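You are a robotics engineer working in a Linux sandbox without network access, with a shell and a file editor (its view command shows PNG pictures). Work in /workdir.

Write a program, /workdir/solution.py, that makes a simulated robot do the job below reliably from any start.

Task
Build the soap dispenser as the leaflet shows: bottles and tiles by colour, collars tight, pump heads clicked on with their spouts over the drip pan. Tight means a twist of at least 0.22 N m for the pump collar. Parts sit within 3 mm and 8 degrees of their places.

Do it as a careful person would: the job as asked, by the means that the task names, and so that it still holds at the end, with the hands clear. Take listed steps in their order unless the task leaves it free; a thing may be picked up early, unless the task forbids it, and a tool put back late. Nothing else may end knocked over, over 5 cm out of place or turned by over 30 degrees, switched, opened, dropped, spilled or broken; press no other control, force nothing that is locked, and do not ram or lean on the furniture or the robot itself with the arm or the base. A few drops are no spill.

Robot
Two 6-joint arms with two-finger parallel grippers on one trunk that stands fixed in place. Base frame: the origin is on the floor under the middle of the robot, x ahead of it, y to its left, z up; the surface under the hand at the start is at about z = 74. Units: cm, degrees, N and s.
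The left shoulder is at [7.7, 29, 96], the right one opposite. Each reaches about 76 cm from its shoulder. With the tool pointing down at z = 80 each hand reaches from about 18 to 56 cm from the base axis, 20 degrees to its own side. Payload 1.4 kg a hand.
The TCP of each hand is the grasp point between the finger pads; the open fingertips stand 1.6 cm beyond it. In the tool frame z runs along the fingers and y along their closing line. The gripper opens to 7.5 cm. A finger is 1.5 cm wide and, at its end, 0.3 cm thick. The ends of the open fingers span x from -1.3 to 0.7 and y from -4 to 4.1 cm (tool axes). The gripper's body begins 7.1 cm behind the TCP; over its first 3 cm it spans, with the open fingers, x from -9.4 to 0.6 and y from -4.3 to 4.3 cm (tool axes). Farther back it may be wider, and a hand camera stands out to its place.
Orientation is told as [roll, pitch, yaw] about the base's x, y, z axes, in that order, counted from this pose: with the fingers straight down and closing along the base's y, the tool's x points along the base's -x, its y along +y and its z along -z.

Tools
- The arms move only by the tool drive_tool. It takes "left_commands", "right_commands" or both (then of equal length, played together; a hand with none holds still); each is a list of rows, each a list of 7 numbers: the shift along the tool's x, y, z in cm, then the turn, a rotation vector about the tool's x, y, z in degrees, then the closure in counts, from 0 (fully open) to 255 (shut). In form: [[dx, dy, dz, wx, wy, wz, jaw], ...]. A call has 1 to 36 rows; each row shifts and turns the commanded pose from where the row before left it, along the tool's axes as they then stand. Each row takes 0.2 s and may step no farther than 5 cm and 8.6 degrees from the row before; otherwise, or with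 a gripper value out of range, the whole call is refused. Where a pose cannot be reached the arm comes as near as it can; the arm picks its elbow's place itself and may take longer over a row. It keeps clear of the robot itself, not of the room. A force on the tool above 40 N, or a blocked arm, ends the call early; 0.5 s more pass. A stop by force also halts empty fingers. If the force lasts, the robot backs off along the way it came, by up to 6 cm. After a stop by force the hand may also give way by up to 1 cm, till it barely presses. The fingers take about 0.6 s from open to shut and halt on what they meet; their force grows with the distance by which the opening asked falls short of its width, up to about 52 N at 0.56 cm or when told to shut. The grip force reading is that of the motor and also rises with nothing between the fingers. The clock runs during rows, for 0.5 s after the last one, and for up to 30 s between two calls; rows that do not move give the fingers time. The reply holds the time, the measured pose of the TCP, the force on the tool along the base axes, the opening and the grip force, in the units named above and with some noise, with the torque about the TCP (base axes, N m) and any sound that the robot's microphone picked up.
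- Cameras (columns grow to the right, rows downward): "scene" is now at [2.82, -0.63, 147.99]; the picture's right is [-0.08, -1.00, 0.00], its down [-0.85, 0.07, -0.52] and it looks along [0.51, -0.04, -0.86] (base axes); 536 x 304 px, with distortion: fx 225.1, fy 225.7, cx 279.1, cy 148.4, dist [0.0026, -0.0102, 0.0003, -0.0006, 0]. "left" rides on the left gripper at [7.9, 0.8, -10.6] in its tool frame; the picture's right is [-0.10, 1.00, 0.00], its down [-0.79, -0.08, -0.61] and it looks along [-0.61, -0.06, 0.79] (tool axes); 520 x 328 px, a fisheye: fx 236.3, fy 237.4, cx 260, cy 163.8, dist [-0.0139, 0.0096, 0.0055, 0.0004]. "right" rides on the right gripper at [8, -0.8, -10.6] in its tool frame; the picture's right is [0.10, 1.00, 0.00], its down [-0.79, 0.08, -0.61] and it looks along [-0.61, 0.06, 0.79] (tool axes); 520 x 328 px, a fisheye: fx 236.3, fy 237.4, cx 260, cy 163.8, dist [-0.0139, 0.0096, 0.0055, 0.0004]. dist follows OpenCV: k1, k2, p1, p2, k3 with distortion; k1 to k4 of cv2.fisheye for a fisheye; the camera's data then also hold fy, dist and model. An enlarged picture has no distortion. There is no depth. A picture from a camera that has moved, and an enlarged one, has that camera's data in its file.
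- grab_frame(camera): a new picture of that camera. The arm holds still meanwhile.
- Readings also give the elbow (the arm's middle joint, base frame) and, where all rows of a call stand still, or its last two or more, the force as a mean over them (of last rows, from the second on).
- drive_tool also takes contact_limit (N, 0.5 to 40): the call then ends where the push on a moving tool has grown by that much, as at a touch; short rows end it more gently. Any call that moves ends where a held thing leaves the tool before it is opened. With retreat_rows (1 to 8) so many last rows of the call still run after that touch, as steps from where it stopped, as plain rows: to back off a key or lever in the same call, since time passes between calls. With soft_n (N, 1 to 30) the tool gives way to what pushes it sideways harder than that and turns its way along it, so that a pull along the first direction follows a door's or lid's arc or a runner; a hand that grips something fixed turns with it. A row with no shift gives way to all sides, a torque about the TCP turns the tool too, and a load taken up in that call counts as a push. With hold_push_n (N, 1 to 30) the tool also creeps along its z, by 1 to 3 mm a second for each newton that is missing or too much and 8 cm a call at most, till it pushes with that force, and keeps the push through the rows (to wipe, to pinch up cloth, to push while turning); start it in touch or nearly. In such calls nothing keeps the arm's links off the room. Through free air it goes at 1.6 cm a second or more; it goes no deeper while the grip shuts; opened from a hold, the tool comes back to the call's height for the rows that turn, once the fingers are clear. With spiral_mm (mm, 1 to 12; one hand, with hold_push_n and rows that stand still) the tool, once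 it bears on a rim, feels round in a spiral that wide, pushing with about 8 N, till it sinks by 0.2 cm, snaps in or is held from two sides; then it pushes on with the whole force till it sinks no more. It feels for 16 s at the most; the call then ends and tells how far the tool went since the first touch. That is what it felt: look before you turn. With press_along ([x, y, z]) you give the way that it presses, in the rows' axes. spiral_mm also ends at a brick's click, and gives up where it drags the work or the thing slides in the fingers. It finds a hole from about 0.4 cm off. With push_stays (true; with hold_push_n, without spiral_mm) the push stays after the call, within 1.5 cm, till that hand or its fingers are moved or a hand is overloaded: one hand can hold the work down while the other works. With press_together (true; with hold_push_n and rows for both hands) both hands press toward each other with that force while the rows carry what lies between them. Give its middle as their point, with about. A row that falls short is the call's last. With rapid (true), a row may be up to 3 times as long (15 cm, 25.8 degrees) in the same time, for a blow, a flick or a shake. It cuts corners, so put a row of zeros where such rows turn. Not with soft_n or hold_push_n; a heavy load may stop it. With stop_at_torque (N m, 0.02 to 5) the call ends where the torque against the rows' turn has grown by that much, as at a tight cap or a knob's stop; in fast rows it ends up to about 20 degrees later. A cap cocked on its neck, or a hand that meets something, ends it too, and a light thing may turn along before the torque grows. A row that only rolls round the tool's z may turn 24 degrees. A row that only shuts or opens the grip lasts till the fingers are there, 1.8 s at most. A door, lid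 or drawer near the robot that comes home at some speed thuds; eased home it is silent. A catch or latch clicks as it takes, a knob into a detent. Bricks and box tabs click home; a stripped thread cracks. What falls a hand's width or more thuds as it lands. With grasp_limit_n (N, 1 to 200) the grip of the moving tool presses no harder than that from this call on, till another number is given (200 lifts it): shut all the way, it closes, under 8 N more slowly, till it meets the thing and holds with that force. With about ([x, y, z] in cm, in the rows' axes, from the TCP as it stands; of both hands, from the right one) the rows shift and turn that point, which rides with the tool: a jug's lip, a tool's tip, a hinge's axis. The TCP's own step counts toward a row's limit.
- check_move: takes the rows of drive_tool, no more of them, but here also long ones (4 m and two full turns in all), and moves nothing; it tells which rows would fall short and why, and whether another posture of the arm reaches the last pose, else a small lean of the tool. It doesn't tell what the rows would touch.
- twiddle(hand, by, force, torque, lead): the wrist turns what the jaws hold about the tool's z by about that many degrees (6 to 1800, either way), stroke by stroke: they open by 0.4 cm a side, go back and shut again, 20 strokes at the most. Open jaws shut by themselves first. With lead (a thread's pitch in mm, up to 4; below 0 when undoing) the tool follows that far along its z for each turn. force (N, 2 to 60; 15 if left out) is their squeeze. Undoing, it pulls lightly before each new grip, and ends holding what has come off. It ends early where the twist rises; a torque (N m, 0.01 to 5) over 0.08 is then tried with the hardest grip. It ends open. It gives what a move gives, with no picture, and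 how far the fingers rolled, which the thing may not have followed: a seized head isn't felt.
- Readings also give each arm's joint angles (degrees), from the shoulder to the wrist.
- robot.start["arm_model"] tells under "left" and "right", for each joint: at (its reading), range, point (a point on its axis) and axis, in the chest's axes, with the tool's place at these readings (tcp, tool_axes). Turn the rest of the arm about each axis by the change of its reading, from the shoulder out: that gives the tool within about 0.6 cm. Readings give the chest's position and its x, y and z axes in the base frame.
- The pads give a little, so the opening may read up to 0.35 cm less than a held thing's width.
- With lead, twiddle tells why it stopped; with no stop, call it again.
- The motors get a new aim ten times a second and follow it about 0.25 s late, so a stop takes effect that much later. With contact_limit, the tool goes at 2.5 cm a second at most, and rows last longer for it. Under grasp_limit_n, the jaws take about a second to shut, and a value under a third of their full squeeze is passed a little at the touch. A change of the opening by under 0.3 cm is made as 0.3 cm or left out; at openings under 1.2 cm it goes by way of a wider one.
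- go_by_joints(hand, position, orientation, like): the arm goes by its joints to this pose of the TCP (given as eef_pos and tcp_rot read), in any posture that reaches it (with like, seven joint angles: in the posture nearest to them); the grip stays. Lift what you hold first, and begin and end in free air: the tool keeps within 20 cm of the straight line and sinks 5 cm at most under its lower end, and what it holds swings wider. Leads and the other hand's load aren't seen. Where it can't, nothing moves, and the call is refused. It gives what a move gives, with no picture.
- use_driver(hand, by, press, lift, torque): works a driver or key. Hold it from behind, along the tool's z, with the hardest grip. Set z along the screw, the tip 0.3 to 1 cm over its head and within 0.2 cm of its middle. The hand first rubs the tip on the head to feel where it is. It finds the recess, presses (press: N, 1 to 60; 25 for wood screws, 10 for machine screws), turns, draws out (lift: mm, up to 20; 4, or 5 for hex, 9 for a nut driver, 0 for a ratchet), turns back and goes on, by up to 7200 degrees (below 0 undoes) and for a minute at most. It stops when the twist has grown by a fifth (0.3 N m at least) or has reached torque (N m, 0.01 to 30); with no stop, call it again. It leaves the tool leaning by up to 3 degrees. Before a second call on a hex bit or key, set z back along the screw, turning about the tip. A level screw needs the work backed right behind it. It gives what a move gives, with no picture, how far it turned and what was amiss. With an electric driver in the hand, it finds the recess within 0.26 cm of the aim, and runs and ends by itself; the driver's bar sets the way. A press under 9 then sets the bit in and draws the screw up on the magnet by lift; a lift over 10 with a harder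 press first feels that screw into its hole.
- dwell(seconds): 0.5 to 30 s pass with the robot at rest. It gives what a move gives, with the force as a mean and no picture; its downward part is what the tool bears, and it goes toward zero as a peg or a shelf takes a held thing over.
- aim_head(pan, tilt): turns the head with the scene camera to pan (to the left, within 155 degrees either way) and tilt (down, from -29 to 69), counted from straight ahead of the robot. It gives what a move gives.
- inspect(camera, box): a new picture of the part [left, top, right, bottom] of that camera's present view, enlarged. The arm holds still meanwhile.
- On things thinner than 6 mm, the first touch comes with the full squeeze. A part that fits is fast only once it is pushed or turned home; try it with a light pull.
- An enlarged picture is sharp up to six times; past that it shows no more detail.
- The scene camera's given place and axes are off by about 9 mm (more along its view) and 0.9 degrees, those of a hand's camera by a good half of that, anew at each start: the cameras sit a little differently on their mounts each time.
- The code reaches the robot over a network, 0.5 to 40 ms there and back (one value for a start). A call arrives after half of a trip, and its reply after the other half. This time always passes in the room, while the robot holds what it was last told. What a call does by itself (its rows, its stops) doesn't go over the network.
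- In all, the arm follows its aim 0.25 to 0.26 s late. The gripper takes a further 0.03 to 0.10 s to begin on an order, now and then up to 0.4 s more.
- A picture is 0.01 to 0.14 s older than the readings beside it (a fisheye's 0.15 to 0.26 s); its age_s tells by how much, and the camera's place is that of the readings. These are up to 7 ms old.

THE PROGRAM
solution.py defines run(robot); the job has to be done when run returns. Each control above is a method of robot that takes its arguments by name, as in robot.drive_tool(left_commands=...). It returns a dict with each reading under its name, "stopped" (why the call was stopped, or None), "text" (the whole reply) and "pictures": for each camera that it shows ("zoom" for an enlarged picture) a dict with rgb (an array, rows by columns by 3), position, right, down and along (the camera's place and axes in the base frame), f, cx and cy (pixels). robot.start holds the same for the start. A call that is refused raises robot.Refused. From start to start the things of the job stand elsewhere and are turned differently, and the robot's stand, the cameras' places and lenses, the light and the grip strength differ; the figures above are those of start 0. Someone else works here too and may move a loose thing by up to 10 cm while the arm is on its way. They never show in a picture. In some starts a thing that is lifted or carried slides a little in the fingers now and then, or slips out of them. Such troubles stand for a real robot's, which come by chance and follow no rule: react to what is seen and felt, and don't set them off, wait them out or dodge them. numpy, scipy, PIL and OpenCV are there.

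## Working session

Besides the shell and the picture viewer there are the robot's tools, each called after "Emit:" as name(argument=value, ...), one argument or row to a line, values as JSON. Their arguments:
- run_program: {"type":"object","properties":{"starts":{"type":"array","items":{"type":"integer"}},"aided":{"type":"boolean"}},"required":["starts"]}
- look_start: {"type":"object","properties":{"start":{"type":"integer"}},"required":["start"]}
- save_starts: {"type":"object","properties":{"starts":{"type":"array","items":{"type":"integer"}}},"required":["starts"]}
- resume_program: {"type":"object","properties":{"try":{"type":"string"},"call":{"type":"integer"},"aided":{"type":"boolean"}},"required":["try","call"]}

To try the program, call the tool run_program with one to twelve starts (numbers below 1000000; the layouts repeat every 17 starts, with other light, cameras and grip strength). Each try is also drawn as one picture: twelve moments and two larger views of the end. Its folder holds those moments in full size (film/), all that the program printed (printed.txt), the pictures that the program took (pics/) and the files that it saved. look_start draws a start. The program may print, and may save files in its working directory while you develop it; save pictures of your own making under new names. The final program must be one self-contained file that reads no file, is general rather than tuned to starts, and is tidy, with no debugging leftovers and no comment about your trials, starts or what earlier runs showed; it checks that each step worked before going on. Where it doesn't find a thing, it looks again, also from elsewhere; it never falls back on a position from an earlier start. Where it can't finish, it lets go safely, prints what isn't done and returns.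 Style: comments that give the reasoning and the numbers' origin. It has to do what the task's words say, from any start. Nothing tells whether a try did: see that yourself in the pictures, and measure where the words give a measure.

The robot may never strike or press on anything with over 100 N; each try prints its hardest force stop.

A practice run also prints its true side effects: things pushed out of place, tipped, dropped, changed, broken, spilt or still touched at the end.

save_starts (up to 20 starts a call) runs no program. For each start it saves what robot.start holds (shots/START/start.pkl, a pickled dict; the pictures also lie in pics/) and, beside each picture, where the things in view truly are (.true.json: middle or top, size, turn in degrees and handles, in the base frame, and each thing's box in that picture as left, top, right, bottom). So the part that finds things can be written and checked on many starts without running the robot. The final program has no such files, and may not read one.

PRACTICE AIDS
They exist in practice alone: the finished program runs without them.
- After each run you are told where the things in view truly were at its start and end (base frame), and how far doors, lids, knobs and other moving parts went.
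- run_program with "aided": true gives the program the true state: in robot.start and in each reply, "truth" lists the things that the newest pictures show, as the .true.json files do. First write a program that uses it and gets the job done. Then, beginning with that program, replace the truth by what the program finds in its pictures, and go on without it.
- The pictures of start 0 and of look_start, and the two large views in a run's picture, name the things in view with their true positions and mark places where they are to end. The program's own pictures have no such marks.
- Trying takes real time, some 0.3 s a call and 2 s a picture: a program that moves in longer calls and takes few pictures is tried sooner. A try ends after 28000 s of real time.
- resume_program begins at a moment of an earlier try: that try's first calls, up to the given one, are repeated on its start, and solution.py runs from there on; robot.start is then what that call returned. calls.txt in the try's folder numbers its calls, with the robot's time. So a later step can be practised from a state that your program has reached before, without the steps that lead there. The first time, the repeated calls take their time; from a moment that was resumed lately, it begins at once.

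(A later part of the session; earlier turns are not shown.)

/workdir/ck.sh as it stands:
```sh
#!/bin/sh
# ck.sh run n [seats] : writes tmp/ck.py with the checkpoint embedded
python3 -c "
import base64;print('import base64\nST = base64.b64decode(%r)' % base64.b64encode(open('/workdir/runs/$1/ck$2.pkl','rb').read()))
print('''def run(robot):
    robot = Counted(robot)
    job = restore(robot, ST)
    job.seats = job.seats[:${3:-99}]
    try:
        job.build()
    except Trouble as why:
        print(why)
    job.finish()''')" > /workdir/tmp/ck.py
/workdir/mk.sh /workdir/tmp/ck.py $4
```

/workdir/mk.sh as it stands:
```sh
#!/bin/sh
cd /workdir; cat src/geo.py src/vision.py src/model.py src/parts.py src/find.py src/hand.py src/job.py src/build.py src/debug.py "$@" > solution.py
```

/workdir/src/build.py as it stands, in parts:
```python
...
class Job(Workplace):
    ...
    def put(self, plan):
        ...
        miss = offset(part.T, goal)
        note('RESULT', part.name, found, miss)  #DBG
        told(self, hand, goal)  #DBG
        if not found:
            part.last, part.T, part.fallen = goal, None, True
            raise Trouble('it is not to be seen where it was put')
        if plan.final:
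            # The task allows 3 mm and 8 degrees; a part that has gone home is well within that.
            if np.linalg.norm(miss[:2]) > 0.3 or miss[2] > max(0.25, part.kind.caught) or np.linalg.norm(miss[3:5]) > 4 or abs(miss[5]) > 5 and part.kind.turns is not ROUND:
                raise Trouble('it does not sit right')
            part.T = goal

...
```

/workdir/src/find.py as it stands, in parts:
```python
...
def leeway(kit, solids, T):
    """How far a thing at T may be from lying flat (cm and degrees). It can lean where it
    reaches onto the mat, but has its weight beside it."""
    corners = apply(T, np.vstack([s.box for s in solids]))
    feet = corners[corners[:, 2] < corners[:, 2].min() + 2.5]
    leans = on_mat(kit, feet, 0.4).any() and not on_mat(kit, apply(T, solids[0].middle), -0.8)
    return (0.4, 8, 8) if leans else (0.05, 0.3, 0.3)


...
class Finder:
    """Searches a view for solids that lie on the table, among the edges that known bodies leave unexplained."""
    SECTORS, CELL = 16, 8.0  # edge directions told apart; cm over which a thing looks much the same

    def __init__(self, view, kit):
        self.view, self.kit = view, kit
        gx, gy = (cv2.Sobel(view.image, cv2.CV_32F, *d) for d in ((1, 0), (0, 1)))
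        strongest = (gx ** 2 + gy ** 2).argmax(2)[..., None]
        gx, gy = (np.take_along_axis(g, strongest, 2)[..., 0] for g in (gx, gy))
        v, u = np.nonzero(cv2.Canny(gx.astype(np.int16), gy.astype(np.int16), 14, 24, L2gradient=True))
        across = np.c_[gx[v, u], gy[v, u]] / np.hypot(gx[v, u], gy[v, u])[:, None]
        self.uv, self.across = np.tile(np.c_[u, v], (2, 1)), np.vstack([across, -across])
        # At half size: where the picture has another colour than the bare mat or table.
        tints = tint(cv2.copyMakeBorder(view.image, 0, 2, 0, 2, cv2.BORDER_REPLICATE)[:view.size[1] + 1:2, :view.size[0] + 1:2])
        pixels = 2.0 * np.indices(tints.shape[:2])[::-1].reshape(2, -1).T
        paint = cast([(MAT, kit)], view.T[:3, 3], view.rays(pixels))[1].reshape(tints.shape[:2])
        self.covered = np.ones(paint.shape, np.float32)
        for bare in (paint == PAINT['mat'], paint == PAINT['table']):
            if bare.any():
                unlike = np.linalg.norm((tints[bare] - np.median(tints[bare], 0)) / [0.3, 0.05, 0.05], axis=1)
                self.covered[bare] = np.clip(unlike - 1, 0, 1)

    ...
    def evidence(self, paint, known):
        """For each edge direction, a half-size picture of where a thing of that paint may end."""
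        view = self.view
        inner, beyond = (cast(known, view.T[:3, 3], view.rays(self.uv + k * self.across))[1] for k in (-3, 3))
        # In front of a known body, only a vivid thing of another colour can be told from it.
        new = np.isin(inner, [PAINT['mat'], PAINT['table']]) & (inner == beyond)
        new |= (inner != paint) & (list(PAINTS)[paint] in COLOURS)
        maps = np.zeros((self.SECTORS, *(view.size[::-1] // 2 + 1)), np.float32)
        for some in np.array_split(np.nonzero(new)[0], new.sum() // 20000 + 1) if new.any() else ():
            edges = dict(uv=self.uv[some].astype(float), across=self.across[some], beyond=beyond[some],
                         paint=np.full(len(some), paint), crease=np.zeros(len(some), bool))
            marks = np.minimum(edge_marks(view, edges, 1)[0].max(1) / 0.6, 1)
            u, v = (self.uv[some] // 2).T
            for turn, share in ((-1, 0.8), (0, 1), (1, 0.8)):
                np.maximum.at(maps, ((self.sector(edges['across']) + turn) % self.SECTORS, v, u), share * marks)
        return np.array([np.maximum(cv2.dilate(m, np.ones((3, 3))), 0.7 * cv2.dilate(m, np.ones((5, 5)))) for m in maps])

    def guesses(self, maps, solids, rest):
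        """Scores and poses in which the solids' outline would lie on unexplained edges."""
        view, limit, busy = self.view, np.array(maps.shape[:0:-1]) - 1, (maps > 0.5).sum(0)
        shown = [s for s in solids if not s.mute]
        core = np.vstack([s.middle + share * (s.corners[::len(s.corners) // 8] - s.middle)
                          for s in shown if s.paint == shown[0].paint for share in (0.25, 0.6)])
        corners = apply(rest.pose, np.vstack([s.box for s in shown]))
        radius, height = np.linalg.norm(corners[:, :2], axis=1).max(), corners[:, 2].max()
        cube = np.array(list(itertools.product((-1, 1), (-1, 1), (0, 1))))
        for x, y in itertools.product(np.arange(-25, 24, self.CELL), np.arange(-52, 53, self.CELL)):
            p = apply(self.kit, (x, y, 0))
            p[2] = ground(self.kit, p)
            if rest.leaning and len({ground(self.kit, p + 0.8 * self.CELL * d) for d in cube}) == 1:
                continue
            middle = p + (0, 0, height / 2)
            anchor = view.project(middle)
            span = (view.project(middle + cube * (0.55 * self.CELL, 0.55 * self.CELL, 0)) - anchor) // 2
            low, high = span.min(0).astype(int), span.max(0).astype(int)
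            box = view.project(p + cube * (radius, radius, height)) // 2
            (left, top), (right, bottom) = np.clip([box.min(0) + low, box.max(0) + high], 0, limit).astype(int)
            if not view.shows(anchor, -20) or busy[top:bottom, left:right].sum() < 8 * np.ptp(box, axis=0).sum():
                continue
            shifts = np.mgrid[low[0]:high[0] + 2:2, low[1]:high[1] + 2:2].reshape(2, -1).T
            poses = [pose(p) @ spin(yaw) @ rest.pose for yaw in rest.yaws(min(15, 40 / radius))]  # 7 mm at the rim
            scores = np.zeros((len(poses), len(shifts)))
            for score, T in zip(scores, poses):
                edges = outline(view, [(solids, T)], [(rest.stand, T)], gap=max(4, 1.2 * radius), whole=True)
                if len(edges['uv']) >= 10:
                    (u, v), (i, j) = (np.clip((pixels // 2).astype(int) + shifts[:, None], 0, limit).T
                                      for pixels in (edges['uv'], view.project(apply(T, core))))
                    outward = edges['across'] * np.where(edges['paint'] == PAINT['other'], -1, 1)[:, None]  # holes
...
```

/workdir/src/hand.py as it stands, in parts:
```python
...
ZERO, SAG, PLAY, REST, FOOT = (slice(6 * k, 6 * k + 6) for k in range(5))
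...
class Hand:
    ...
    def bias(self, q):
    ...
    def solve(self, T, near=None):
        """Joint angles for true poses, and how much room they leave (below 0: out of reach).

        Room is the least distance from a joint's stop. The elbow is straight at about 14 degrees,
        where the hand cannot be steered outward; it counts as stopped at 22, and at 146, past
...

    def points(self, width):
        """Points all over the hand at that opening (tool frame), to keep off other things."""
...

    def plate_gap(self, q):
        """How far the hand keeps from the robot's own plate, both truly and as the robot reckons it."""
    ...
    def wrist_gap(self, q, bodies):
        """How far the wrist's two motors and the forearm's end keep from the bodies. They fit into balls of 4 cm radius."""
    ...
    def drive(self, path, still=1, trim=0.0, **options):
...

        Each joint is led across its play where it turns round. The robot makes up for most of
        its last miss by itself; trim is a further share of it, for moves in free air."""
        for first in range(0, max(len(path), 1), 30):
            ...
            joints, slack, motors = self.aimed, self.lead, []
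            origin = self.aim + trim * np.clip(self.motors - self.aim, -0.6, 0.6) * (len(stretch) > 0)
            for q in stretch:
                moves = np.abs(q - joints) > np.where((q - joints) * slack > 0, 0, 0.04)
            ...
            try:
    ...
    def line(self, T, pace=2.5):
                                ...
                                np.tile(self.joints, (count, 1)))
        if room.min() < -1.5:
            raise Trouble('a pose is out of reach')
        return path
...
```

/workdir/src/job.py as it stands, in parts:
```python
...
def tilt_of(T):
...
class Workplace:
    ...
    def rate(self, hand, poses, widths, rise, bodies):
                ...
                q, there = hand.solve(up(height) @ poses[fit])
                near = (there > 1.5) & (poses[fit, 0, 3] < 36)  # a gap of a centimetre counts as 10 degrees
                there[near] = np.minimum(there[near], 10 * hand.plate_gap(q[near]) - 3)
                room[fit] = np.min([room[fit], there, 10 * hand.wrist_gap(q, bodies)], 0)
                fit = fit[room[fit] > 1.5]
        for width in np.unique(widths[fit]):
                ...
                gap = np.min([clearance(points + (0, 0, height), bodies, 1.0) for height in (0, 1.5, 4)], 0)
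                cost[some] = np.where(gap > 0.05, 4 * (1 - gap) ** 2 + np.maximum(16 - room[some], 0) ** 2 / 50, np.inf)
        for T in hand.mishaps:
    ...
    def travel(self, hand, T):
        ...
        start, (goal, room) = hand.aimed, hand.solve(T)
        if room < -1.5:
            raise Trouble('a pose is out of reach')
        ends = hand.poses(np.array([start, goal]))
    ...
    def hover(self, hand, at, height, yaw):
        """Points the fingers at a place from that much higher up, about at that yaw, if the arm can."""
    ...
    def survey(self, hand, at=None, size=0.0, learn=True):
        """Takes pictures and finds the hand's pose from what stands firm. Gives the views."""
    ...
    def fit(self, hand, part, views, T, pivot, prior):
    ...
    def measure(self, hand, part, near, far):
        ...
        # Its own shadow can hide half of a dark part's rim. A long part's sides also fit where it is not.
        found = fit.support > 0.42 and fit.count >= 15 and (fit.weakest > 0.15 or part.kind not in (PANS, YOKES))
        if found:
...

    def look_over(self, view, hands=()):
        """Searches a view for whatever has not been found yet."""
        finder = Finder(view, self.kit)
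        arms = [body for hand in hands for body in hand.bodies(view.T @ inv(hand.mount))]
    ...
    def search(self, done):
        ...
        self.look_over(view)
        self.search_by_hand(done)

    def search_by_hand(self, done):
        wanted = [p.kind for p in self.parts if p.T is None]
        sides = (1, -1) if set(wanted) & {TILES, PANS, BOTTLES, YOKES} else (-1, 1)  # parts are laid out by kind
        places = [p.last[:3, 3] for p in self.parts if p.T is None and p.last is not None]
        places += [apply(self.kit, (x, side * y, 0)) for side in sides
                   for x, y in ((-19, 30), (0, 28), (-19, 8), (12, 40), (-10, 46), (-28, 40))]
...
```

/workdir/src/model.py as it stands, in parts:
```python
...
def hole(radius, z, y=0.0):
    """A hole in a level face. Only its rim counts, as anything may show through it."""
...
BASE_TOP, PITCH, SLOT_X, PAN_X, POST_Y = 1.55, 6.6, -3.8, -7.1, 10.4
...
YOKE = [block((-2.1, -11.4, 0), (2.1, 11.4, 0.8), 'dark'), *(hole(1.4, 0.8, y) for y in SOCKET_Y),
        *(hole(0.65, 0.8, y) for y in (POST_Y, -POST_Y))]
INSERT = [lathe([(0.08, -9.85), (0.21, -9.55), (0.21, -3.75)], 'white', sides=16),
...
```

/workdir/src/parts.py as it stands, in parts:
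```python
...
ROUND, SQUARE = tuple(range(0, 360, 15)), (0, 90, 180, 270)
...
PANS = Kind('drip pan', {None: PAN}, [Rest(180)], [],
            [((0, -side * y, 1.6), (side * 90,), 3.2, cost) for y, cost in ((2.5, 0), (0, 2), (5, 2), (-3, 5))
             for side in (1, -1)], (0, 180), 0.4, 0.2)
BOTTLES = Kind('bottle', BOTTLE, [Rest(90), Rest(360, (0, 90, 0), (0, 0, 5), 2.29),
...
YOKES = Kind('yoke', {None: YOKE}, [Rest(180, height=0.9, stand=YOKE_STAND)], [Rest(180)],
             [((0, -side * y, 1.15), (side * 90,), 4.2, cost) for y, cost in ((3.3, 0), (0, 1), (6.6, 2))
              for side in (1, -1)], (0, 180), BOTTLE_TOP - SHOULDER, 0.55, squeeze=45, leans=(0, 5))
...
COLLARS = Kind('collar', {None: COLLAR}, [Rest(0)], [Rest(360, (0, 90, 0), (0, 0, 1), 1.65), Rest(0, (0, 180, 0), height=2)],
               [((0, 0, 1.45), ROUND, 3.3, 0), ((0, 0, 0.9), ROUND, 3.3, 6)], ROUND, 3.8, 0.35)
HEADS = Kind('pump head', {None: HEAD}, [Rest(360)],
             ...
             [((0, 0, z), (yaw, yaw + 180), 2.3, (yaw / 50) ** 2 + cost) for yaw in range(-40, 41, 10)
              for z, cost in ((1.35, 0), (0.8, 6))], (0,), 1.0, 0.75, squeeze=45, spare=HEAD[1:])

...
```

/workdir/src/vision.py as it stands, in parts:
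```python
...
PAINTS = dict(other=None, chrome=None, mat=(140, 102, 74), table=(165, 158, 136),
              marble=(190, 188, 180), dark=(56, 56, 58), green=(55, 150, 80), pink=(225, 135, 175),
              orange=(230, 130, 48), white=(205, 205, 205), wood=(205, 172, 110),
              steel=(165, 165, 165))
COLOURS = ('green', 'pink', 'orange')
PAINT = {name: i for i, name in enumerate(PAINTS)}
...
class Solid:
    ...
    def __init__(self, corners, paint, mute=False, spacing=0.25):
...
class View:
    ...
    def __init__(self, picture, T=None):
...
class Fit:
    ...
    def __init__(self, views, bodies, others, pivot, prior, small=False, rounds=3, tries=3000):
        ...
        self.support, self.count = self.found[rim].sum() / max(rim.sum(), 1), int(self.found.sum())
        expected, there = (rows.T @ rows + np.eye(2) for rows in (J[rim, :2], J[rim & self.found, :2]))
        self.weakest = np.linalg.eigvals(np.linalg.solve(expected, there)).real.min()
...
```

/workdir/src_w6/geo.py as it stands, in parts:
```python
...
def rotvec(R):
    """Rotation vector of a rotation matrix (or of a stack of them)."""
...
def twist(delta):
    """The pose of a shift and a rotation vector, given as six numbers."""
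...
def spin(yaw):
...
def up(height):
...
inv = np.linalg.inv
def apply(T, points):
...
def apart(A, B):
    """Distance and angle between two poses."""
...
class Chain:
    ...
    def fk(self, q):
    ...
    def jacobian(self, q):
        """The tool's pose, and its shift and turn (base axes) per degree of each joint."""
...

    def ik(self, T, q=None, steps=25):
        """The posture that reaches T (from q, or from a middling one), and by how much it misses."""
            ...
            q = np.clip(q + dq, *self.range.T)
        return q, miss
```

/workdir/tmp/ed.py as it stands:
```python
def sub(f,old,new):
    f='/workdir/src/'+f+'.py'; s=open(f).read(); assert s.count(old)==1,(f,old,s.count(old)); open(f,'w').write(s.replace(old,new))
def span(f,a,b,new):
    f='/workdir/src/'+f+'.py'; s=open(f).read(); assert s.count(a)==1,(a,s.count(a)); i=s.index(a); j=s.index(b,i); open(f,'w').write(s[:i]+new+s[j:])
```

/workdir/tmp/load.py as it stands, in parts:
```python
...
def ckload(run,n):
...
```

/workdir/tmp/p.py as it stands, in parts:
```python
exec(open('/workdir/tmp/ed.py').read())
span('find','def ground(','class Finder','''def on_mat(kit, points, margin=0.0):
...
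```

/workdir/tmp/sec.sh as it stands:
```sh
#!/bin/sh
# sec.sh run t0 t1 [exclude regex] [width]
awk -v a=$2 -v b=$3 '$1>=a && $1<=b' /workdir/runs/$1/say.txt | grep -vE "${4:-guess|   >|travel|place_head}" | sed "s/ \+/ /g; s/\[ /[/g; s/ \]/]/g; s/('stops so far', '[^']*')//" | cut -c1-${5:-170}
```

```bash
cd /workdir && cat > tmp/t37.py <<'E'
exec(open('tmp/load.py').read())
job=ckload('029_start30',856)
for h in job.hands:
  for q in ([9,30,114,33,90,-60],[-30,30,114,33,90,10],[30,50,80,53,110,100]):
    T=h.chain.fk(np.array(q,float)); c=h.chain
    print(q, -np.degrees(np.arctan2(T[1, 3] - c.point[0, 1], T[0, 3] - c.point[0, 0])), np.degrees(np.arctan2(-T[0, 1], T[1, 1])), tilt_of(T))
rng=np.random.default_rng(0); c=job.hands[1].chain
Q=rng.uniform([-80,-10,28,-85,35,-116],[80,100,145,86,145,116],(20000,6)); T=c.fk(Q); ok=(tilt_of(T)<62)&(T[:,2,3]>74)&(T[:,2,3]<105)&(T[:,0,3]>15); Q,T=Q[ok],T[ok]
import time; t=time.time(); q,m=c.ik(T); print(len(Q),(m>0.02).mean(),(np.abs(q-Q).max(1)>0.5).mean(),time.time()-t)
E
python3 tmp/t37.py; sed -n 1,100p src/geo.py
```

```text
[9, 30, 114, 33, 90, -60] 2.52636608800844 -68.98271045121918 2.997476418923052
[-30, 30, 114, 33, 90, 10] -28.59395364034494 39.96972642038021 2.99730992999409
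[30, 50, 80, 53, 110, 100] 27.931189497420924 69.37524259101944 20.209947681838933
[9, 30, 114, 33, 90, -60] -2.499814763620846 68.94651625830312 3.0002894846899864
[-30, 30, 114, 33, 90, 10] 28.624595465588392 -40.00599787736418 2.999763592066232
[30, 50, 80, 53, 110, 100] -27.885400181267567 -69.41037538488374 20.214051402309387
3558 0.27712197863968524 0.2695334457560427 0.43668460845947266
import itertools
import math

import cv2
import numpy as np
from scipy.spatial import ConvexHull


# ----------------------------------------------------------------------------
# Poses (4 x 4 matrices; cm and degrees) and the arm's joints
# ----------------------------------------------------------------------------

DOWN = np.diag([-1.0, 1.0, -1.0])  # the tool's axes at roll, pitch and yaw 0


def rot(vector):
    """Rotation matrix of a rotation vector."""
    return cv2.Rodrigues(np.radians(np.asarray(vector, float)).reshape(3, 1))[0]


def rotvec(R):
    """Rotation vector of a rotation matrix (or of a stack of them)."""
    w = np.stack([R[..., 2, 1] - R[..., 1, 2], R[..., 0, 2] - R[..., 2, 0], R[..., 1, 0] - R[..., 0, 1]], -1)
    sine = np.linalg.norm(w, axis=-1) + 1e-12
    return w * (np.degrees(np.arctan2(sine, np.trace(R, axis1=-2, axis2=-1) - 1)) / sine)[..., None]


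def rpy(roll, pitch, yaw):
    return rot([0, 0, yaw]) @ rot([0, pitch, 0]) @ rot([roll, 0, 0])


def pose(p=(0, 0, 0), R=None):
    T = np.eye(4)
    T[:3, 3] = p
    if R is not None:
        T[:3, :3] = R
    return T


def twist(delta):
    """The pose of a shift and a rotation vector, given as six numbers."""
    return pose(delta[:3], rot(delta[3:]))


def untwist(T):
    return np.concatenate([T[..., :3, 3], rotvec(T[..., :3, :3])], -1)


def lever(arm):
    """Turns a small motion about one point into the same motion about a point arm farther on."""
    A = np.eye(6)
    A[:3, 3:] = np.radians(np.cross(np.eye(3), arm)).T
    return A


def spin(yaw):
    return pose(R=rot([0, 0, yaw]))


def up(height):
    return pose((0, 0, height))


inv = np.linalg.inv


def apply(T, points):
    return np.asarray(points, float) @ T[:3, :3].T + T[:3, 3]


def tool(p, yaw=0.0, tilt=0.0):
    """A tool pose with a level closing line; tilt swings the fingers from down toward ahead."""
    return pose(p, rpy(0, -tilt, yaw) @ DOWN)


def between(A, B, share):
    """The pose that share of the way from A to B."""
    return pose(A[:3, 3] + share * (B[:3, 3] - A[:3, 3]),
                A[:3, :3] @ rot(share * rotvec(A[:3, :3].T @ B[:3, :3])))


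def apart(A, B):
    """Distance and angle between two poses."""
    return np.linalg.norm(A[:3, 3] - B[:3, 3]), np.linalg.norm(rotvec(A[:3, :3].T @ B[:3, :3]))


def offset(T, goal):
    """The shift and the turn, in the base's axes, by which T misses goal."""
    return np.r_[T[:3, 3] - goal[:3, 3], rotvec(T[:3, :3] @ goal[:3, :3].T)]


def yaw_of(T):
    return math.degrees(math.atan2(T[1, 0] - T[0, 1], T[0, 0] + T[1, 1]))


def lean_of(T):
    return math.degrees(math.acos(min(1.0, T[2, 2])))


class Chain:
```

```bash
cd /workdir && python3 - <<'E'
exec(open('/workdir/tmp/ed.py').read())
span('geo','''    def ik(self, T, q=None, steps=25):''','''        return q, miss''','''    def ik(self, T, q=None, limits=None):
        """The posture within limits that comes nearest to T (from q, or from a middling one), and its miss."""
        low, high = self.range.T if limits is None else limits
        if q is None:
            sense = self.axis[0, 2]  # the two arms count their first and last joints opposite ways
            bearing = np.degrees(np.arctan2(T[..., 1, 3] - self.point[0, 1], T[..., 0, 3] - self.point[0, 0]))
            yaw = np.degrees(np.arctan2(-T[..., 0, 1], T[..., 1, 1]))
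            q = np.broadcast_to([0, 40, 70, 40, 90, 0.0], (*T.shape[:-2], 6)).copy()
            q[..., 0] = sense * bearing
            q[..., 5] = sense * np.clip((bearing - yaw + 180) % 360 - 180, -110, 110)
        weight = np.array([1, 1, 1, 0.3, 0.3, 0.3])  # a degree counts as 3 mm
        for _ in range(20):
            q = np.clip(q, low, high)
            F, J = self.jacobian(q)
            e = weight * np.concatenate([T[..., :3, 3] - F[..., :3, 3],
                                         rotvec(T[..., :3, :3] @ F[..., :3, :3].swapaxes(-1, -2))], -1)
            miss = np.linalg.norm(e, axis=-1)
            if miss.max() < 1e-3:
                break
            Jt = J.swapaxes(-1, -2) * weight
            pull = (Jt @ e[..., None])[..., 0]
            Jt *= np.where(pull < 0, q > low, q < high)[..., None]  # a joint at its limit leaves the work to the others
            dq = np.linalg.solve(Jt @ Jt.swapaxes(-1, -2) + 2e-4 * np.eye(6), Jt @ e[..., None])[..., 0]
            q = q + dq * np.minimum(1, 20 / (np.abs(dq).max(-1, keepdims=True) + 1e-9))
        q = np.clip(q, low, high)
''')
sub('geo','''        q = np.clip(q, low, high)
        return q, miss''','''        return np.clip(q, low, high), miss''')
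span('hand','''        Room is the least distance from a joint's stop.''','''    def points(self, width):''','''        Room is the least distance from a joint's stop. The robot refuses to fold the elbow past 146
        degrees. At 14 it is straight and could flip over, so it counts as stopped at 25, which costs
        2 mm of reach; there, a centimetre of spare reach counts as 10 degrees."""
        low, high = self.chain.range.T + self.errors[ZERO]
        low[2] = 25 + self.errors[ZERO][2]
        q, miss = self.chain.ik(inv(twist(self.errors[FOOT])) @ T, near, (low, high))
        motors = q - self.bias(q)
        room = np.minimum(motors - self.chain.range[:, 0], self.chain.range[:, 1] - motors)
        room[..., 2] = np.minimum(148 - motors[..., 2], 0.02 * (motors[..., 2] - 14) ** 2)
        return q, np.where(miss < 0.02, room.min(-1).clip(0), -miss)

''')
sub('hand','''        if room.min() < -1.5:
            raise''','''        if room.min() < -1:
            raise''')
sub('hand','''            origin = self.aim + trim * np.clip(self.motors - self.aim, -0.6, 0.6) * (len(stretch) > 0)
''','''            share = trim / max(1, *np.divide(apart(self.reading, self.chain.fk(self.aim)), (0.5, 0.8)))
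            origin = self.aim + share * (self.motors - self.aim) * (len(stretch) > 0)
''')
sub('hand','''trim is a further share of it, for moves in free air."""''','''trim is a further share of it (of 5 mm and 0.8 degrees at the most),
        for moves in free air."""''')
sub('job','''        if room < -1.5:
            raise''','''        if room < -0.7:
            raise''')
sub('job','''                near = (there > 1.5) & (poses''','''                near = (there > 3.5) & (poses''')
sub('job','''10 * hand.plate_gap(q[near]) - 3)''','''10 * hand.plate_gap(q[near]) - 1)''')
sub('job','''10 * hand.wrist_gap(q, bodies)], 0)''','''10 * hand.wrist_gap(q, bodies) + 2], 0)''')
sub('job','''                fit = fit[room[fit] > 1.5]''','''                fit = fit[room[fit] > 3.5]''')
sub('job','''np.maximum(16 - room[some], 0) ** 2 / 50''','''np.maximum(16 - room[some], 0) ** 2 / 40''')
sub('model','hole(0.65, 0.8, y)','hole(0.525, 0.8, y)')
sub('vision','J[rim & self.found, :2]','J[rim & (clarity > 0.27), :2]')
sub('job','''(fit.weakest > 0.15 or part.kind not in (PANS, YOKES))''','''fit.weakest >= {PANS: 0.4, YOKES: 0.1}.get(part.kind, 0)''')
sub('build','np.linalg.norm(miss[:2]) > 0.3 or miss[2] > max','np.linalg.norm(miss[:2]) > 0.3 + 0.02 * part.keyed or miss[2] > max')
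sub('parts','for z, cost in ((1.35, 0), (0.8, 6))]','for z, cost in ((1.35, 0), (0.8, 6), (1.95, 8))]')
sub('parts','[((0, 0, 1.45), ROUND, 3.3, 0), ((0, 0, 0.9), ROUND, 3.3, 6)]','[((0, 0, z), ROUND, 3.3, cost) for z, cost in ((1.45, 0), (0.9, 6), (2, 8))]')
sub('parts','''            [((0, -side * y, 1.6), (side * 90,), 3.2, cost) for y, cost in ((2.5, 0), (0, 2), (5, 2), (-3, 5))
             for side in (1, -1)]''','''            [((0, -side * y, z), (side * 90,), 3.2, cost) for side in (1, -1)
             for y, z, cost in ((2.5, 1.6, 0), (0, 1.6, 2), (5, 1.6, 2), (-3, 1.6, 5), (1, 1.9, 10))]''')
E
python3 tmp/t37.py | tail -1; grep -n "room" src/*.py | grep -v "^src/hand.py.*Room" | cut -c1-150; (timeout 500 python3 -u tmp/t23.py 11 1 12 7 > tmp/p1.txt 2>&1 & timeout 500 python3 -u tmp/t23.py 16 8 13 14 3 > tmp/p2.txt 2>&1; wait); cat tmp/p1.txt tmp/p2.txt
```

```text
3558 0.0 0.0 0.17440319061279297
src/build.py:55:                self.make_room()
src/build.py:56:            # A bottle that lies or leans comes last, when there is room round it.
src/build.py:72:    def make_room(self):
src/build.py:226:        """Looks at the held part and what is round it; gives the part's pose in the room.
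src/hand.py:107:        """Joint angles for true poses, and how much room they leave (below 0: out of reach).
src/hand.py:116:        room = np.minimum(motors - self.chain.range[:, 0], self.chain.range[:, 1] - motors)
src/hand.py:117:        room[..., 2] = np.minimum(148 - motors[..., 2], 0.02 * (motors[..., 2] - 14) ** 2)
src/hand.py:118:        return q, np.where(miss < 0.02, room.min(-1).clip(0), -miss)
src/hand.py:187:        path, room = self.solve(np.array([between(start, T, k / count) for k in range(1, count + 1)]),
src/hand.py:189:        if room.min() < -1:
src/job.py:53:        cost, room, fit = np.full(len(poses), np.inf), np.full(len(poses), np.inf), np.arange(len(poses))
src/job.py:59:                room[fit] = np.min([room[fit], there, 10 * hand.wrist_gap(q, bodies) + 2], 0)
src/job.py:60:                fit = fit[room[fit] > 3.5]
src/job.py:66:                cost[some] = np.where(gap > 0.05, 4 * (1 - gap) ** 2 + np.maximum(16 - room[some], 0) ** 2 / 40, np.inf)
src/job.py:135:        start, (goal, room) = hand.aimed, hand.solve(T)
src/job.py:136:        if room < -0.7:
src/job.py:150:                    higher, room = hand.solve(up(height * k / count) @ end, legs[-1][-1])
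src/job.py:151:                    if room < 0:  # out of reach as it stands: raise the shoulder and let the tool tip up
src/vision.py:8:# out. None stands for a look that cannot be foretold (mirrors, holes, the room).
11 58 5s | til r28/28:6 | til l20/20:10 | til r28/28:6 | pan r10/10:10 | bot l20/20:4 | bot r20/20:5 | bot l35/35:6 | yok r0/0:3 | ins r20/20:6 | ins r20/20:6 | ins r20/20:6 | col r10/10:4(8s) [r10 120] | col r0/0:4(5s) [r10 120] | col r0/0:4 [r0 120] | hea r15/15:11 | hea r15/15:11(21s) r10/10:5 | hea !!it is no
1 47 6s | til l28/28:5 | til l28/28:5 | til l42/42:8 | pan l10/10:6 | bot l28/28:5 | bot l35/35:6 | bot l48/50:22(13s) r35/35:6 | yok r28/28:4 | ins r42/42:8 | ins r35/35:7 | ins r28/28:6 | col r35/35:6(7s) [l42 120] | col r30/30:7(4s) [r35 120] | col r48/48:9 [r28 120] | hea r35/35:7 | hea l35/35:7 | hea !!it is no
12 38 4s | til r28/28:6 | til l10/10:7 | til r28/28:6 | pan r0/0:5 | bot l20/20:4 | bot r20/20:4 | bot l33/60:14 | yok r0/0:3 | ins r20/20:6 | ins r20/20:6 | ins r20/20:6 | col r10/10:4(8s) [r10 120] | col r0/0:4(5s) [r10 120] | col r0/0:4 [r0 120] | hea r28/28:8 | hea r0/0:7 | hea !!it is no
7 28 6s | til l28/28:5 | til l35/35:6 | til l48/48:8 | pan l20/20:8 | bot l35/35:6 | bot l42/42:6 | bot l54/54:8 | yok r42/42:12 | ins r48/48:9 | ins r42/42:8 | ins r35/35:7 | col r42/42:7(5s) [l48 100] | col r35/35:6(3s) [r42 90] | col r28/28:6 [r42 110] | hea r42/42:8 | hea r35/35:7 | hea !!it is no
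16 63 7s | til l28/28:6 | til l20/20:5 | til l28/28:5 | pan l10/10:6 | bot l42/42:6 | bot l35/35:6 | bot l42/42:6 | yok l54/54:10 | ins r60/60:10 | ins r54/54:9 | ins r48/48:9 | col l35/35:6(6s) [l42 110] | col r48/48:8(4s) [l42 90] | col r35/35:7 [r48 100] | hea l42/42:8 | hea l0/0:12(29s) l35/35:7 | hea !!it is no
8 35 6s | til l28/28:5 | til l35/35:6 | til r42/42:7 | pan r20/20:6 | bot l35/35:6 | bot r35/35:6 | bot l48/48:8 | yok r28/28:4 | ins r35/35:7 | ins r28/28:6 | ins r28/28:6 | col r28/28:6(7s) [r35 110] | col r20/20:5(5s) [r28 120] | col r20/20:5 [r20 120] | hea r28/28:7 | hea r20/20:6 | hea !!it is no
13 59 6s | til l28/28:5 | til l28/28:5 | til l42/42:7 | pan l20/20:6 | bot l42/42:7 | bot l35/35:6 | bot l42/42:7 | yok l54/54:11 | ins r54/54:9 | ins r48/48:9 | ins r42/42:8 | col l42/42:7(5s) [l48 110] | col r42/42:7(3s) [l42 80] | col r35/35:6 [r48 110] | hea l35/35:7 | hea r0/0:13(31s) r42/42:8 | hea !!it is no
14 65 7s | til l28/28:5 | til l20/20:5 | til l28/28:5 | pan l0/0:5 | bot l28/28:5 | bot l35/35:6 | bot l40/50:11 | yok l35/35:5 | ins r48/48:9 | ins r42/42:8 | ins r35/35:7 | col l28/28:6(8s) [l35 120] | col r28/28:6(4s) [l42 110] | col r30/30:6 [r35 120] | hea l42/42:12 | hea r0/0:12(29s) r35/35:7 | hea !!it is no
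3 58 6s | til l28/28:5 | til l28/28:5 | til l42/42:7 | pan l20/20:6 | bot l28/28:5 | bot l35/35:6 | bot l42/42:7 | yok l54/54:12 | ins r54/54:9 | ins r48/48:9 | ins r42/42:8 | col l48/48:8(5s) [l48 110] | col r42/42:7(4s) [l42 80] | col r35/35:6 [r48 110] | hea l35/35:7 | hea r0/0:13(29s) r42/42:8 | hea !!it is no
```

```bash
cd /workdir && python3 - <<'E'
exec(open('/workdir/tmp/ed.py').read())
sub('hand','''        low, high = self.chain.range.T + self.errors[ZERO]
''','''        low, high = self.chain.range.T + self.errors[ZERO] + [[1.5], [-1.5]]
''')
sub('find','''    """How far a thing at T may be from lying flat (cm and degrees). It can lean where it
    reaches onto the mat, but has its weight beside it."""''','''    """How far a thing at T may be from lying flat (cm and degrees). It can lean where it
    reaches onto the mat, but has its weight beside it, and where it lies on the base's fences."""''')
sub('find','''    return (0.4, 8, 8) if leans else''','''    leans = leans or feet[:, 2].min() > kit[2, 3] + 1.2
    return (0.4, 8, 8) if leans else''')
sub('find','''    """Searches a view for solids that lie on the table, among the edges that known bodies leave unexplained."""''',
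'''    """Searches a view for solids that lie on the table or the mat, or else on the base, among the
    edges that known bodies leave unexplained."""''')
sub('find','''    def __init__(self, view, kit):
        self.view, self.kit = view, kit
''','''    def __init__(self, view, kit, on_base=False):
        self.view, self.kit, self.on_base = view, kit, on_base
''')
sub('find','''        new = np.isin(inner, [PAINT['mat'], PAINT['table']]) & (inner == beyond)
        new |= (inner != paint) & (list(PAINTS)[paint] in COLOURS)''','''        new = np.isin(inner, [PAINT['mat'], PAINT['table']]) & (inner == beyond)
        new |= (inner != paint) & (list(PAINTS)[paint] in COLOURS or self.on_base)''')
sub('find','''        # In front of a known body, only a vivid thing of another colour can be told from it.''','''        # In front of a known body, only a vivid thing of another colour is surely told from it.''')
sub('find','''        corners = apply(rest.pose, np.vstack([s.box for s in shown]))''','''        lying = up((BASE_TOP + 0.4) * self.on_base) @ rest.pose
        corners = apply(lying, np.vstack([s.box for s in shown]))''')
sub('find','''        for x, y in itertools.product(np.arange(-25, 24, self.CELL), np.arange(-52, 53, self.CELL)):''','''        area = ((-9, 0), (-12, 13)) if self.on_base else ((-25, 24), (-52, 53))
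        for x, y in itertools.product(*(np.arange(*ends, self.CELL) for ends in area)):''')
sub('find','''spin(yaw) @ rest.pose for yaw in rest.yaws''','''spin(yaw) @ lying for yaw in rest.yaws''')
sub('job','''    def look_over(self, view, hands=()):
        """Searches a view for whatever has not been found yet."""
        finder = Finder(view, self.kit)''','''    def look_over(self, view, hands=(), on_base=False):
        """Searches a view for whatever has not been found yet."""
        finder = Finder(view, self.kit, on_base)''')
sub('job','''        self.search_by_hand(done)

''','''        self.search_by_hand(done)
        for hand in self.hands:  # it may have fallen onto the base
            at = apply(self.kit, (-5, 3 * hand.side, BASE_TOP))
            if not done() and any(p.T is None and p.fallen for p in self.parts) and self.hover(hand, at, 20, -20 * hand.side):
                self.look_over(self.survey(hand, at, 18)[1], [hand], on_base=True)

''')
E
./ck.sh 029_start21 149 5
```

```text
(no output)
```

Emit:
resume_program(
  try="029_start21",
  call=149,
  aided=true,
)

```text
start 21: the program ran to its end; ended at 384 s after 114 calls; force stops 0; side effects: none; picture: runs/030_start21/film.png
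truly, at the start (base frame, cm): green refill bottle middle [60.2, 23.7, 80.2], turned -121.0 degrees; green name tile middle [42.5, 12.4, 76.4], turned -90.0 degrees; pump insert middle [55.5, -25.5, 82.1], turned -90.0 degrees; pink refill bottle middle [56.1, 13.0, 80.2], turned 116.0 degrees; pink name tile middle [42.5, 28.0, 76.4], turned -90.0 degrees; pump insert middle [55.5, -31.0, 82.1], turned -90.0 degrees; orange refill bottle middle [56.7, 31.0, 80.2], turned -4.0 degrees; orange name tile middle [42.5, 20.2, 76.4], turned -90.0 degrees; pump insert middle [55.5, -36.5, 82.1], turned -90.0 degrees; black yoke middle [38.0, -5.0, 76.2], turned -90.0 degrees; steel drip pan middle [34.0, 20.0, 75.6], turned -90.0 degrees; pump collar middle [48.6, -23.8, 75.9], turned -113.0 degrees; pump head middle [31.5, -20.0, 75.8], turned -135.0 degrees; pump collar middle [42.7, -30.0, 75.9], turned -13.0 degrees; pump head middle [32.1, -32.4, 75.8], turned -14.0 degrees; pump collar middle [42.6, -41.3, 75.9], turned 150.0 degrees
truly, at the end (base frame, cm): green refill bottle middle [52.5, 1.6, 81.8], turned -91.0 degrees; green name tile middle [48.7, 1.5, 78.0], turned -90.0 degrees; pump insert middle [55.5, -25.5, 82.1], turned -90.0 degrees; pink refill bottle middle [56.1, 13.0, 80.2], turned 116.0 degrees; pink name tile middle [48.7, -5.0, 78.0], turned -90.0 degrees; pump insert middle [55.5, -31.0, 82.1], turned -90.0 degrees; orange refill bottle middle [56.7, 31.0, 80.2], turned -4.0 degrees; orange name tile middle [48.7, -11.6, 78.0], turned -91.0 degrees; pump insert middle [55.5, -36.5, 82.1], turned -90.0 degrees; black yoke middle [38.0, -5.0, 76.2], turned -90.0 degrees; steel drip pan middle [45.4, -4.5, 77.5], turned -90.0 degrees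; pump collar middle [48.6, -23.8, 75.9], turned -113.0 degrees; pump head middle [31.5, -20.0, 75.8], turned -135.0 degrees; pump collar middle [42.7, -30.0, 75.9], turned -13.0 degrees; pump head middle [32.1, -32.4, 75.8], turned -14.0 degrees; pump collar middle [42.6, -41.3, 75.9], turned 150.0 degrees
The dispenser is built.
```

```bash
cd /workdir && t=$(grep "FOUND drip" runs/030_start21/say.txt | head -1 | cut -d' ' -f1);  tmp/sec.sh 030_start21 $((t)) $((t+52)) 'place_head|locate|travel' 175 | head -60
```

```text
299 > l 20 [41.51 1.57 96.6] lag [0.09 0.12 0.16] [-0.07 -0.11 -0.25] F [-4.69 4.67 -2.26] M [-0.03 0.04 -0.04] w 5.03 0.1 
299 guess 1.0 [46.17 1.89 76.64] -0.04 0.99 0.99 0.78 149 
299 guess 0.94 [46.02 -2.96 76.72] -0.01 0.82 0.25 0.6 103 
299 guess 0.94 [45.99 -0.74 76.87] -0.28 0.81 0.13 0.62 116 
299 guess 0.88 [52.44 -2.99 76.8] 2.51 0.73 0.66 0.65 44 
299 guess 0.79 [46.1 1.88 76.74] 0.42 0.98 0.97 0.77 148 
299 guess 0.74 [45.7 -6.26 76.7] 4.63 0.75 0.25 0.43 78 
299 guess 0.74 [48.94 -8.43 76.7] 1.71 0.61 0.58 0.46 62 
299 FOUND drip pan [46.17 1.89 76.64] -0.04 1.78 
299 ===== drip pan right final True tilts 11.22 10.0 cost 7.86 [46.2 -4.09 76.45] 
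307 > l 20 [27.14 47.08 100.96] lag [0.13 0.06 -0.01] [0.3 -0.17 0.26] F [2.62 1.96 1.45] M [0.02 -0.04 0.02] w 5.03 0.0 
312 > r 26 [45.96 -0.77 82.9] lag [-0.23 0.05 -0.01] [-0.07 0.03 -0.05] F [0.56 0. 1.32] M [0.01 0.02 0.01] w 4.75 0.1 
312 fit drip pan [-0.03 -0.08 0.18 0.44 1.35 0.44] [0.03 0.03 0.07 0.45 3.06 0.14] sup 0.88 0.9 score 0.73 170 [f102]
312 fit drip pan [-0.03 -0.08 0.18 0.43 1.35 0.44] [0.03 0.03 0.07 0.45 3.06 0.14] sup 0.88 0.9 score 0.73 170 [f103]
312 pick miss [-0.07 -0.09 3.63] 2.06 
315 > r 6 [46.02 -0.87 79.08] lag [-0.11 -0.03 -0.] [-0.09 0. -0.11] F [0.82 0.97 1.22] M [-0.02 0.05 -0.03] w 4.75 0.1 
315 fit drip pan [0. 0.02 -0.03 0.22 0.11 0.07] [0.02 0.05 0.08 0.95 1.81 0.14] sup 0.92 0.59 score 0.65 178 [f105]
315 fit drip pan [0.01 -0.32 -0.04 0.39 0.04 0.06] [0.03 0.05 0.08 1.04 2.52 0.15] sup 0.95 0.92 score 0.7 179 [f106]
315 pick miss [-0.02 0.22 0.06] 0.53 
317 > r 2 [46.1 -0.99 78.92] lag [-0.1 -0. 0.03] [0.01 -0.19 -0.05] F [2.41 1.83 1.76] M [-0.1 0.12 0.01] w 3.13 30.8 {'grasp_limit_n': 30} 
318 > r 6 [46.07 -1. 82.22] lag [-0.12 -0.12 -0.37] [-0.33 0.31 -0.08] F [0.34 0.26 -2.51] M [-0.01 -0.01 0.04] w 3.13 30.7 
320 > r 8 [46.13 -6.62 81.28] lag [-0.05 -0.18 0.04] [-0.21 -0.02 0.08] F [-3.9 -2.49 0.12] M [-0.03 0.01 -0.03] w 3.13 30.6 
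320 fit drip pan [0.02 0.03 -0.09 -0.1 -0.16 -0.07] [0.02 0.01 0.05 0.39 0.47 0.15] sup 0.93 0.94 score 0.65 149 [f108]
320 fit drip pan [-0. 0.02 -0.22 -0.07 -1.31 0.02] [0.02 0.01 0.06 0.93 0.74 0.2] sup 0.93 0.93 score 0.78 146 [f109]
323 > r 6 [46.17 -6.52 79.51] lag [-0.05 -0.1 -0.] [-0.07 0.02 0.01] F [-1.45 -0.45 0.24] M [-0.01 -0.02 0.02] w 3.13 30.5 
323 fit drip pan [0.02 -0.02 -0.01 0.01 0.14 0.01] [0.02 0.01 0.05 0.39 0.46 0.13] sup 0.88 0.88 score 0.62 177 [f111]
323 fit drip pan [0.03 -0.02 -0.02 0.03 0.45 0.01] [0.02 0.01 0.06 0.91 0.73 0.18] sup 0.87 0.87 score 0.62 177 [f112]
323 align [-0.06 0.03 -0.11 -0.12 -0. 0.01] 
323 TRUTH [('steel drip pan', [45.3, -4.6, 77.9], -90.0, 0)] 
324 > r 2 [46.13 -6.43 79.13] lag [-0.04 -0.09 0.1] [-0.06 -0.08 -0.01] F [0. 0.9 1.2] M [0. 0.01 -0.02] w 3.13 30.2 
325 > r 2 [46.1 -6.48 78.88] lag [-0. -0.09 0.35] [-0.04 0.02 0.02] F [-4.3 -2.8 4.7] M [0.13 -0.07 0.05] w 3.13 30.1 
325 felt [-0.1 -0.01 0.09 -0.17 0.13 0.01] 
326 > r 2 [46.01 -6.53 78.5] lag [-0.09 -0.12 -0.02] [-0.35 0.3 -0.02] F [-0.09 -0.05 0.85] M [-0.03 0.04 -0.01] w 4.03 0.0 
328 > r 6 [46.16 -6.46 82.43] lag [0.02 -0.16 -0.18] [-0.06 0.14 -0.] F [0.27 0.38 -2.44] M [0.03 -0.01 -0.01] w 4.03 0.0 
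328 fit drip pan [-0. 0.16 0.11 -0.37 -0.04 -0.02] [0.02 0.03 0.09 0.69 0.97 0.14] sup 0.86 0.86 score 0.68 156 [f114]
328 fit drip pan [-0.11 0.19 2.34 0.21 0.1 0.05] [0.05 0.04 0.1 0.84 4.56 0.13] sup 0.8 0.44 score 0.6 188 [f115]
328 RESULT drip pan True [-0. 0.15 0.11 -0.37 -0.04 -0.02] 
328 TRUTH [('steel drip pan', [45.4, -4.5, 77.5], -90.0, 1), ('pink name tile', [48.7, -5.0, 78.0], -90.0, 0)] 
328 CHECKPOINT 224 green bottle cpu 73.3 
328 ===== green bottle left final True tilts 28.04 28.0 cost 4.9 [53.28 2.53 76.45] 
343 > r 25 [27. -46.91 100.91] lag [-0.02 -0.01 -0.08] [-0.03 -0.13 0.27] F [2.54 -2.13 1.85] M [0. -0.01 0.01] w 4.03 0.2 
347 > l 17 [60.38 24.89 89.24] lag [-0.09 -0.04 0.09] [0.03 0. -0.27] F [-2.91 0.28 -0.02] M [-0.03 0.03 -0.01] w 4.13 0.0 
347 fit green bottle [0.1 -0.3 -0.3 -0.83 0.38 -0.11] [0.02 0.02 0.03 0.16 0.18 0.36] sup 0.98 0.98 score 0.8 234 [f117]
347 fit green bottle [0.1 -0.3 -0.3 -0.83 0.38 -0.11] [0.02 0.02 0.03 0.16 0.18 0.37] sup 0.98 0.98 score 0.8 235 [f118]
347 pick miss [-0.16 0.19 4.5] 0.86 
350 > l 7 [60.47 24.68 84.71] lag [-0.09 -0.02 -0.07] [0.1 -0.05 0.16] F [4.08 -0.25 0.63] M [-0.02 0.02 0.02] w 4.13 0.1 
350 fit green bottle [0.01 0.05 0.05 0.27 0.47 -0.15] [0.02 0.02 0.02 0.2 0.23 0.51] sup 0.94 0.92 score 0.72 234 [f120]
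350 fit green bottle [0.01 0.05 0.05 0.31 0.47 -0.09] [0.02 0.02 0.02 0.2 0.24 0.54] sup 0.95 0.93 score 0.72 234 [f121]
350 pick miss [-0.2 -0.04 -0.17] 0.45 
```

```bash
cd /workdir && cat mk.sh && ./mk.sh && wc -l src/*.py solution.py && ls runs | tail -15
```

```text
#!/bin/sh
cd /workdir; cat src/geo.py src/vision.py src/model.py src/parts.py src/find.py src/hand.py src/job.py src/build.py src/debug.py "$@" > solution.py
   449 src/build.py
    74 src/debug.py
   229 src/find.py
   158 src/geo.py
   292 src/hand.py
   303 src/job.py
   126 src/model.py
    84 src/parts.py
   336 src/vision.py
  2051 solution.py
  4102 total
024_start29
024_start33
025_start25
026_start25
027_start25
028_start25
029_start19
029_start20
029_start21
029_start26
029_start30
029_start31
029_start42
029_start45
030_start21
```

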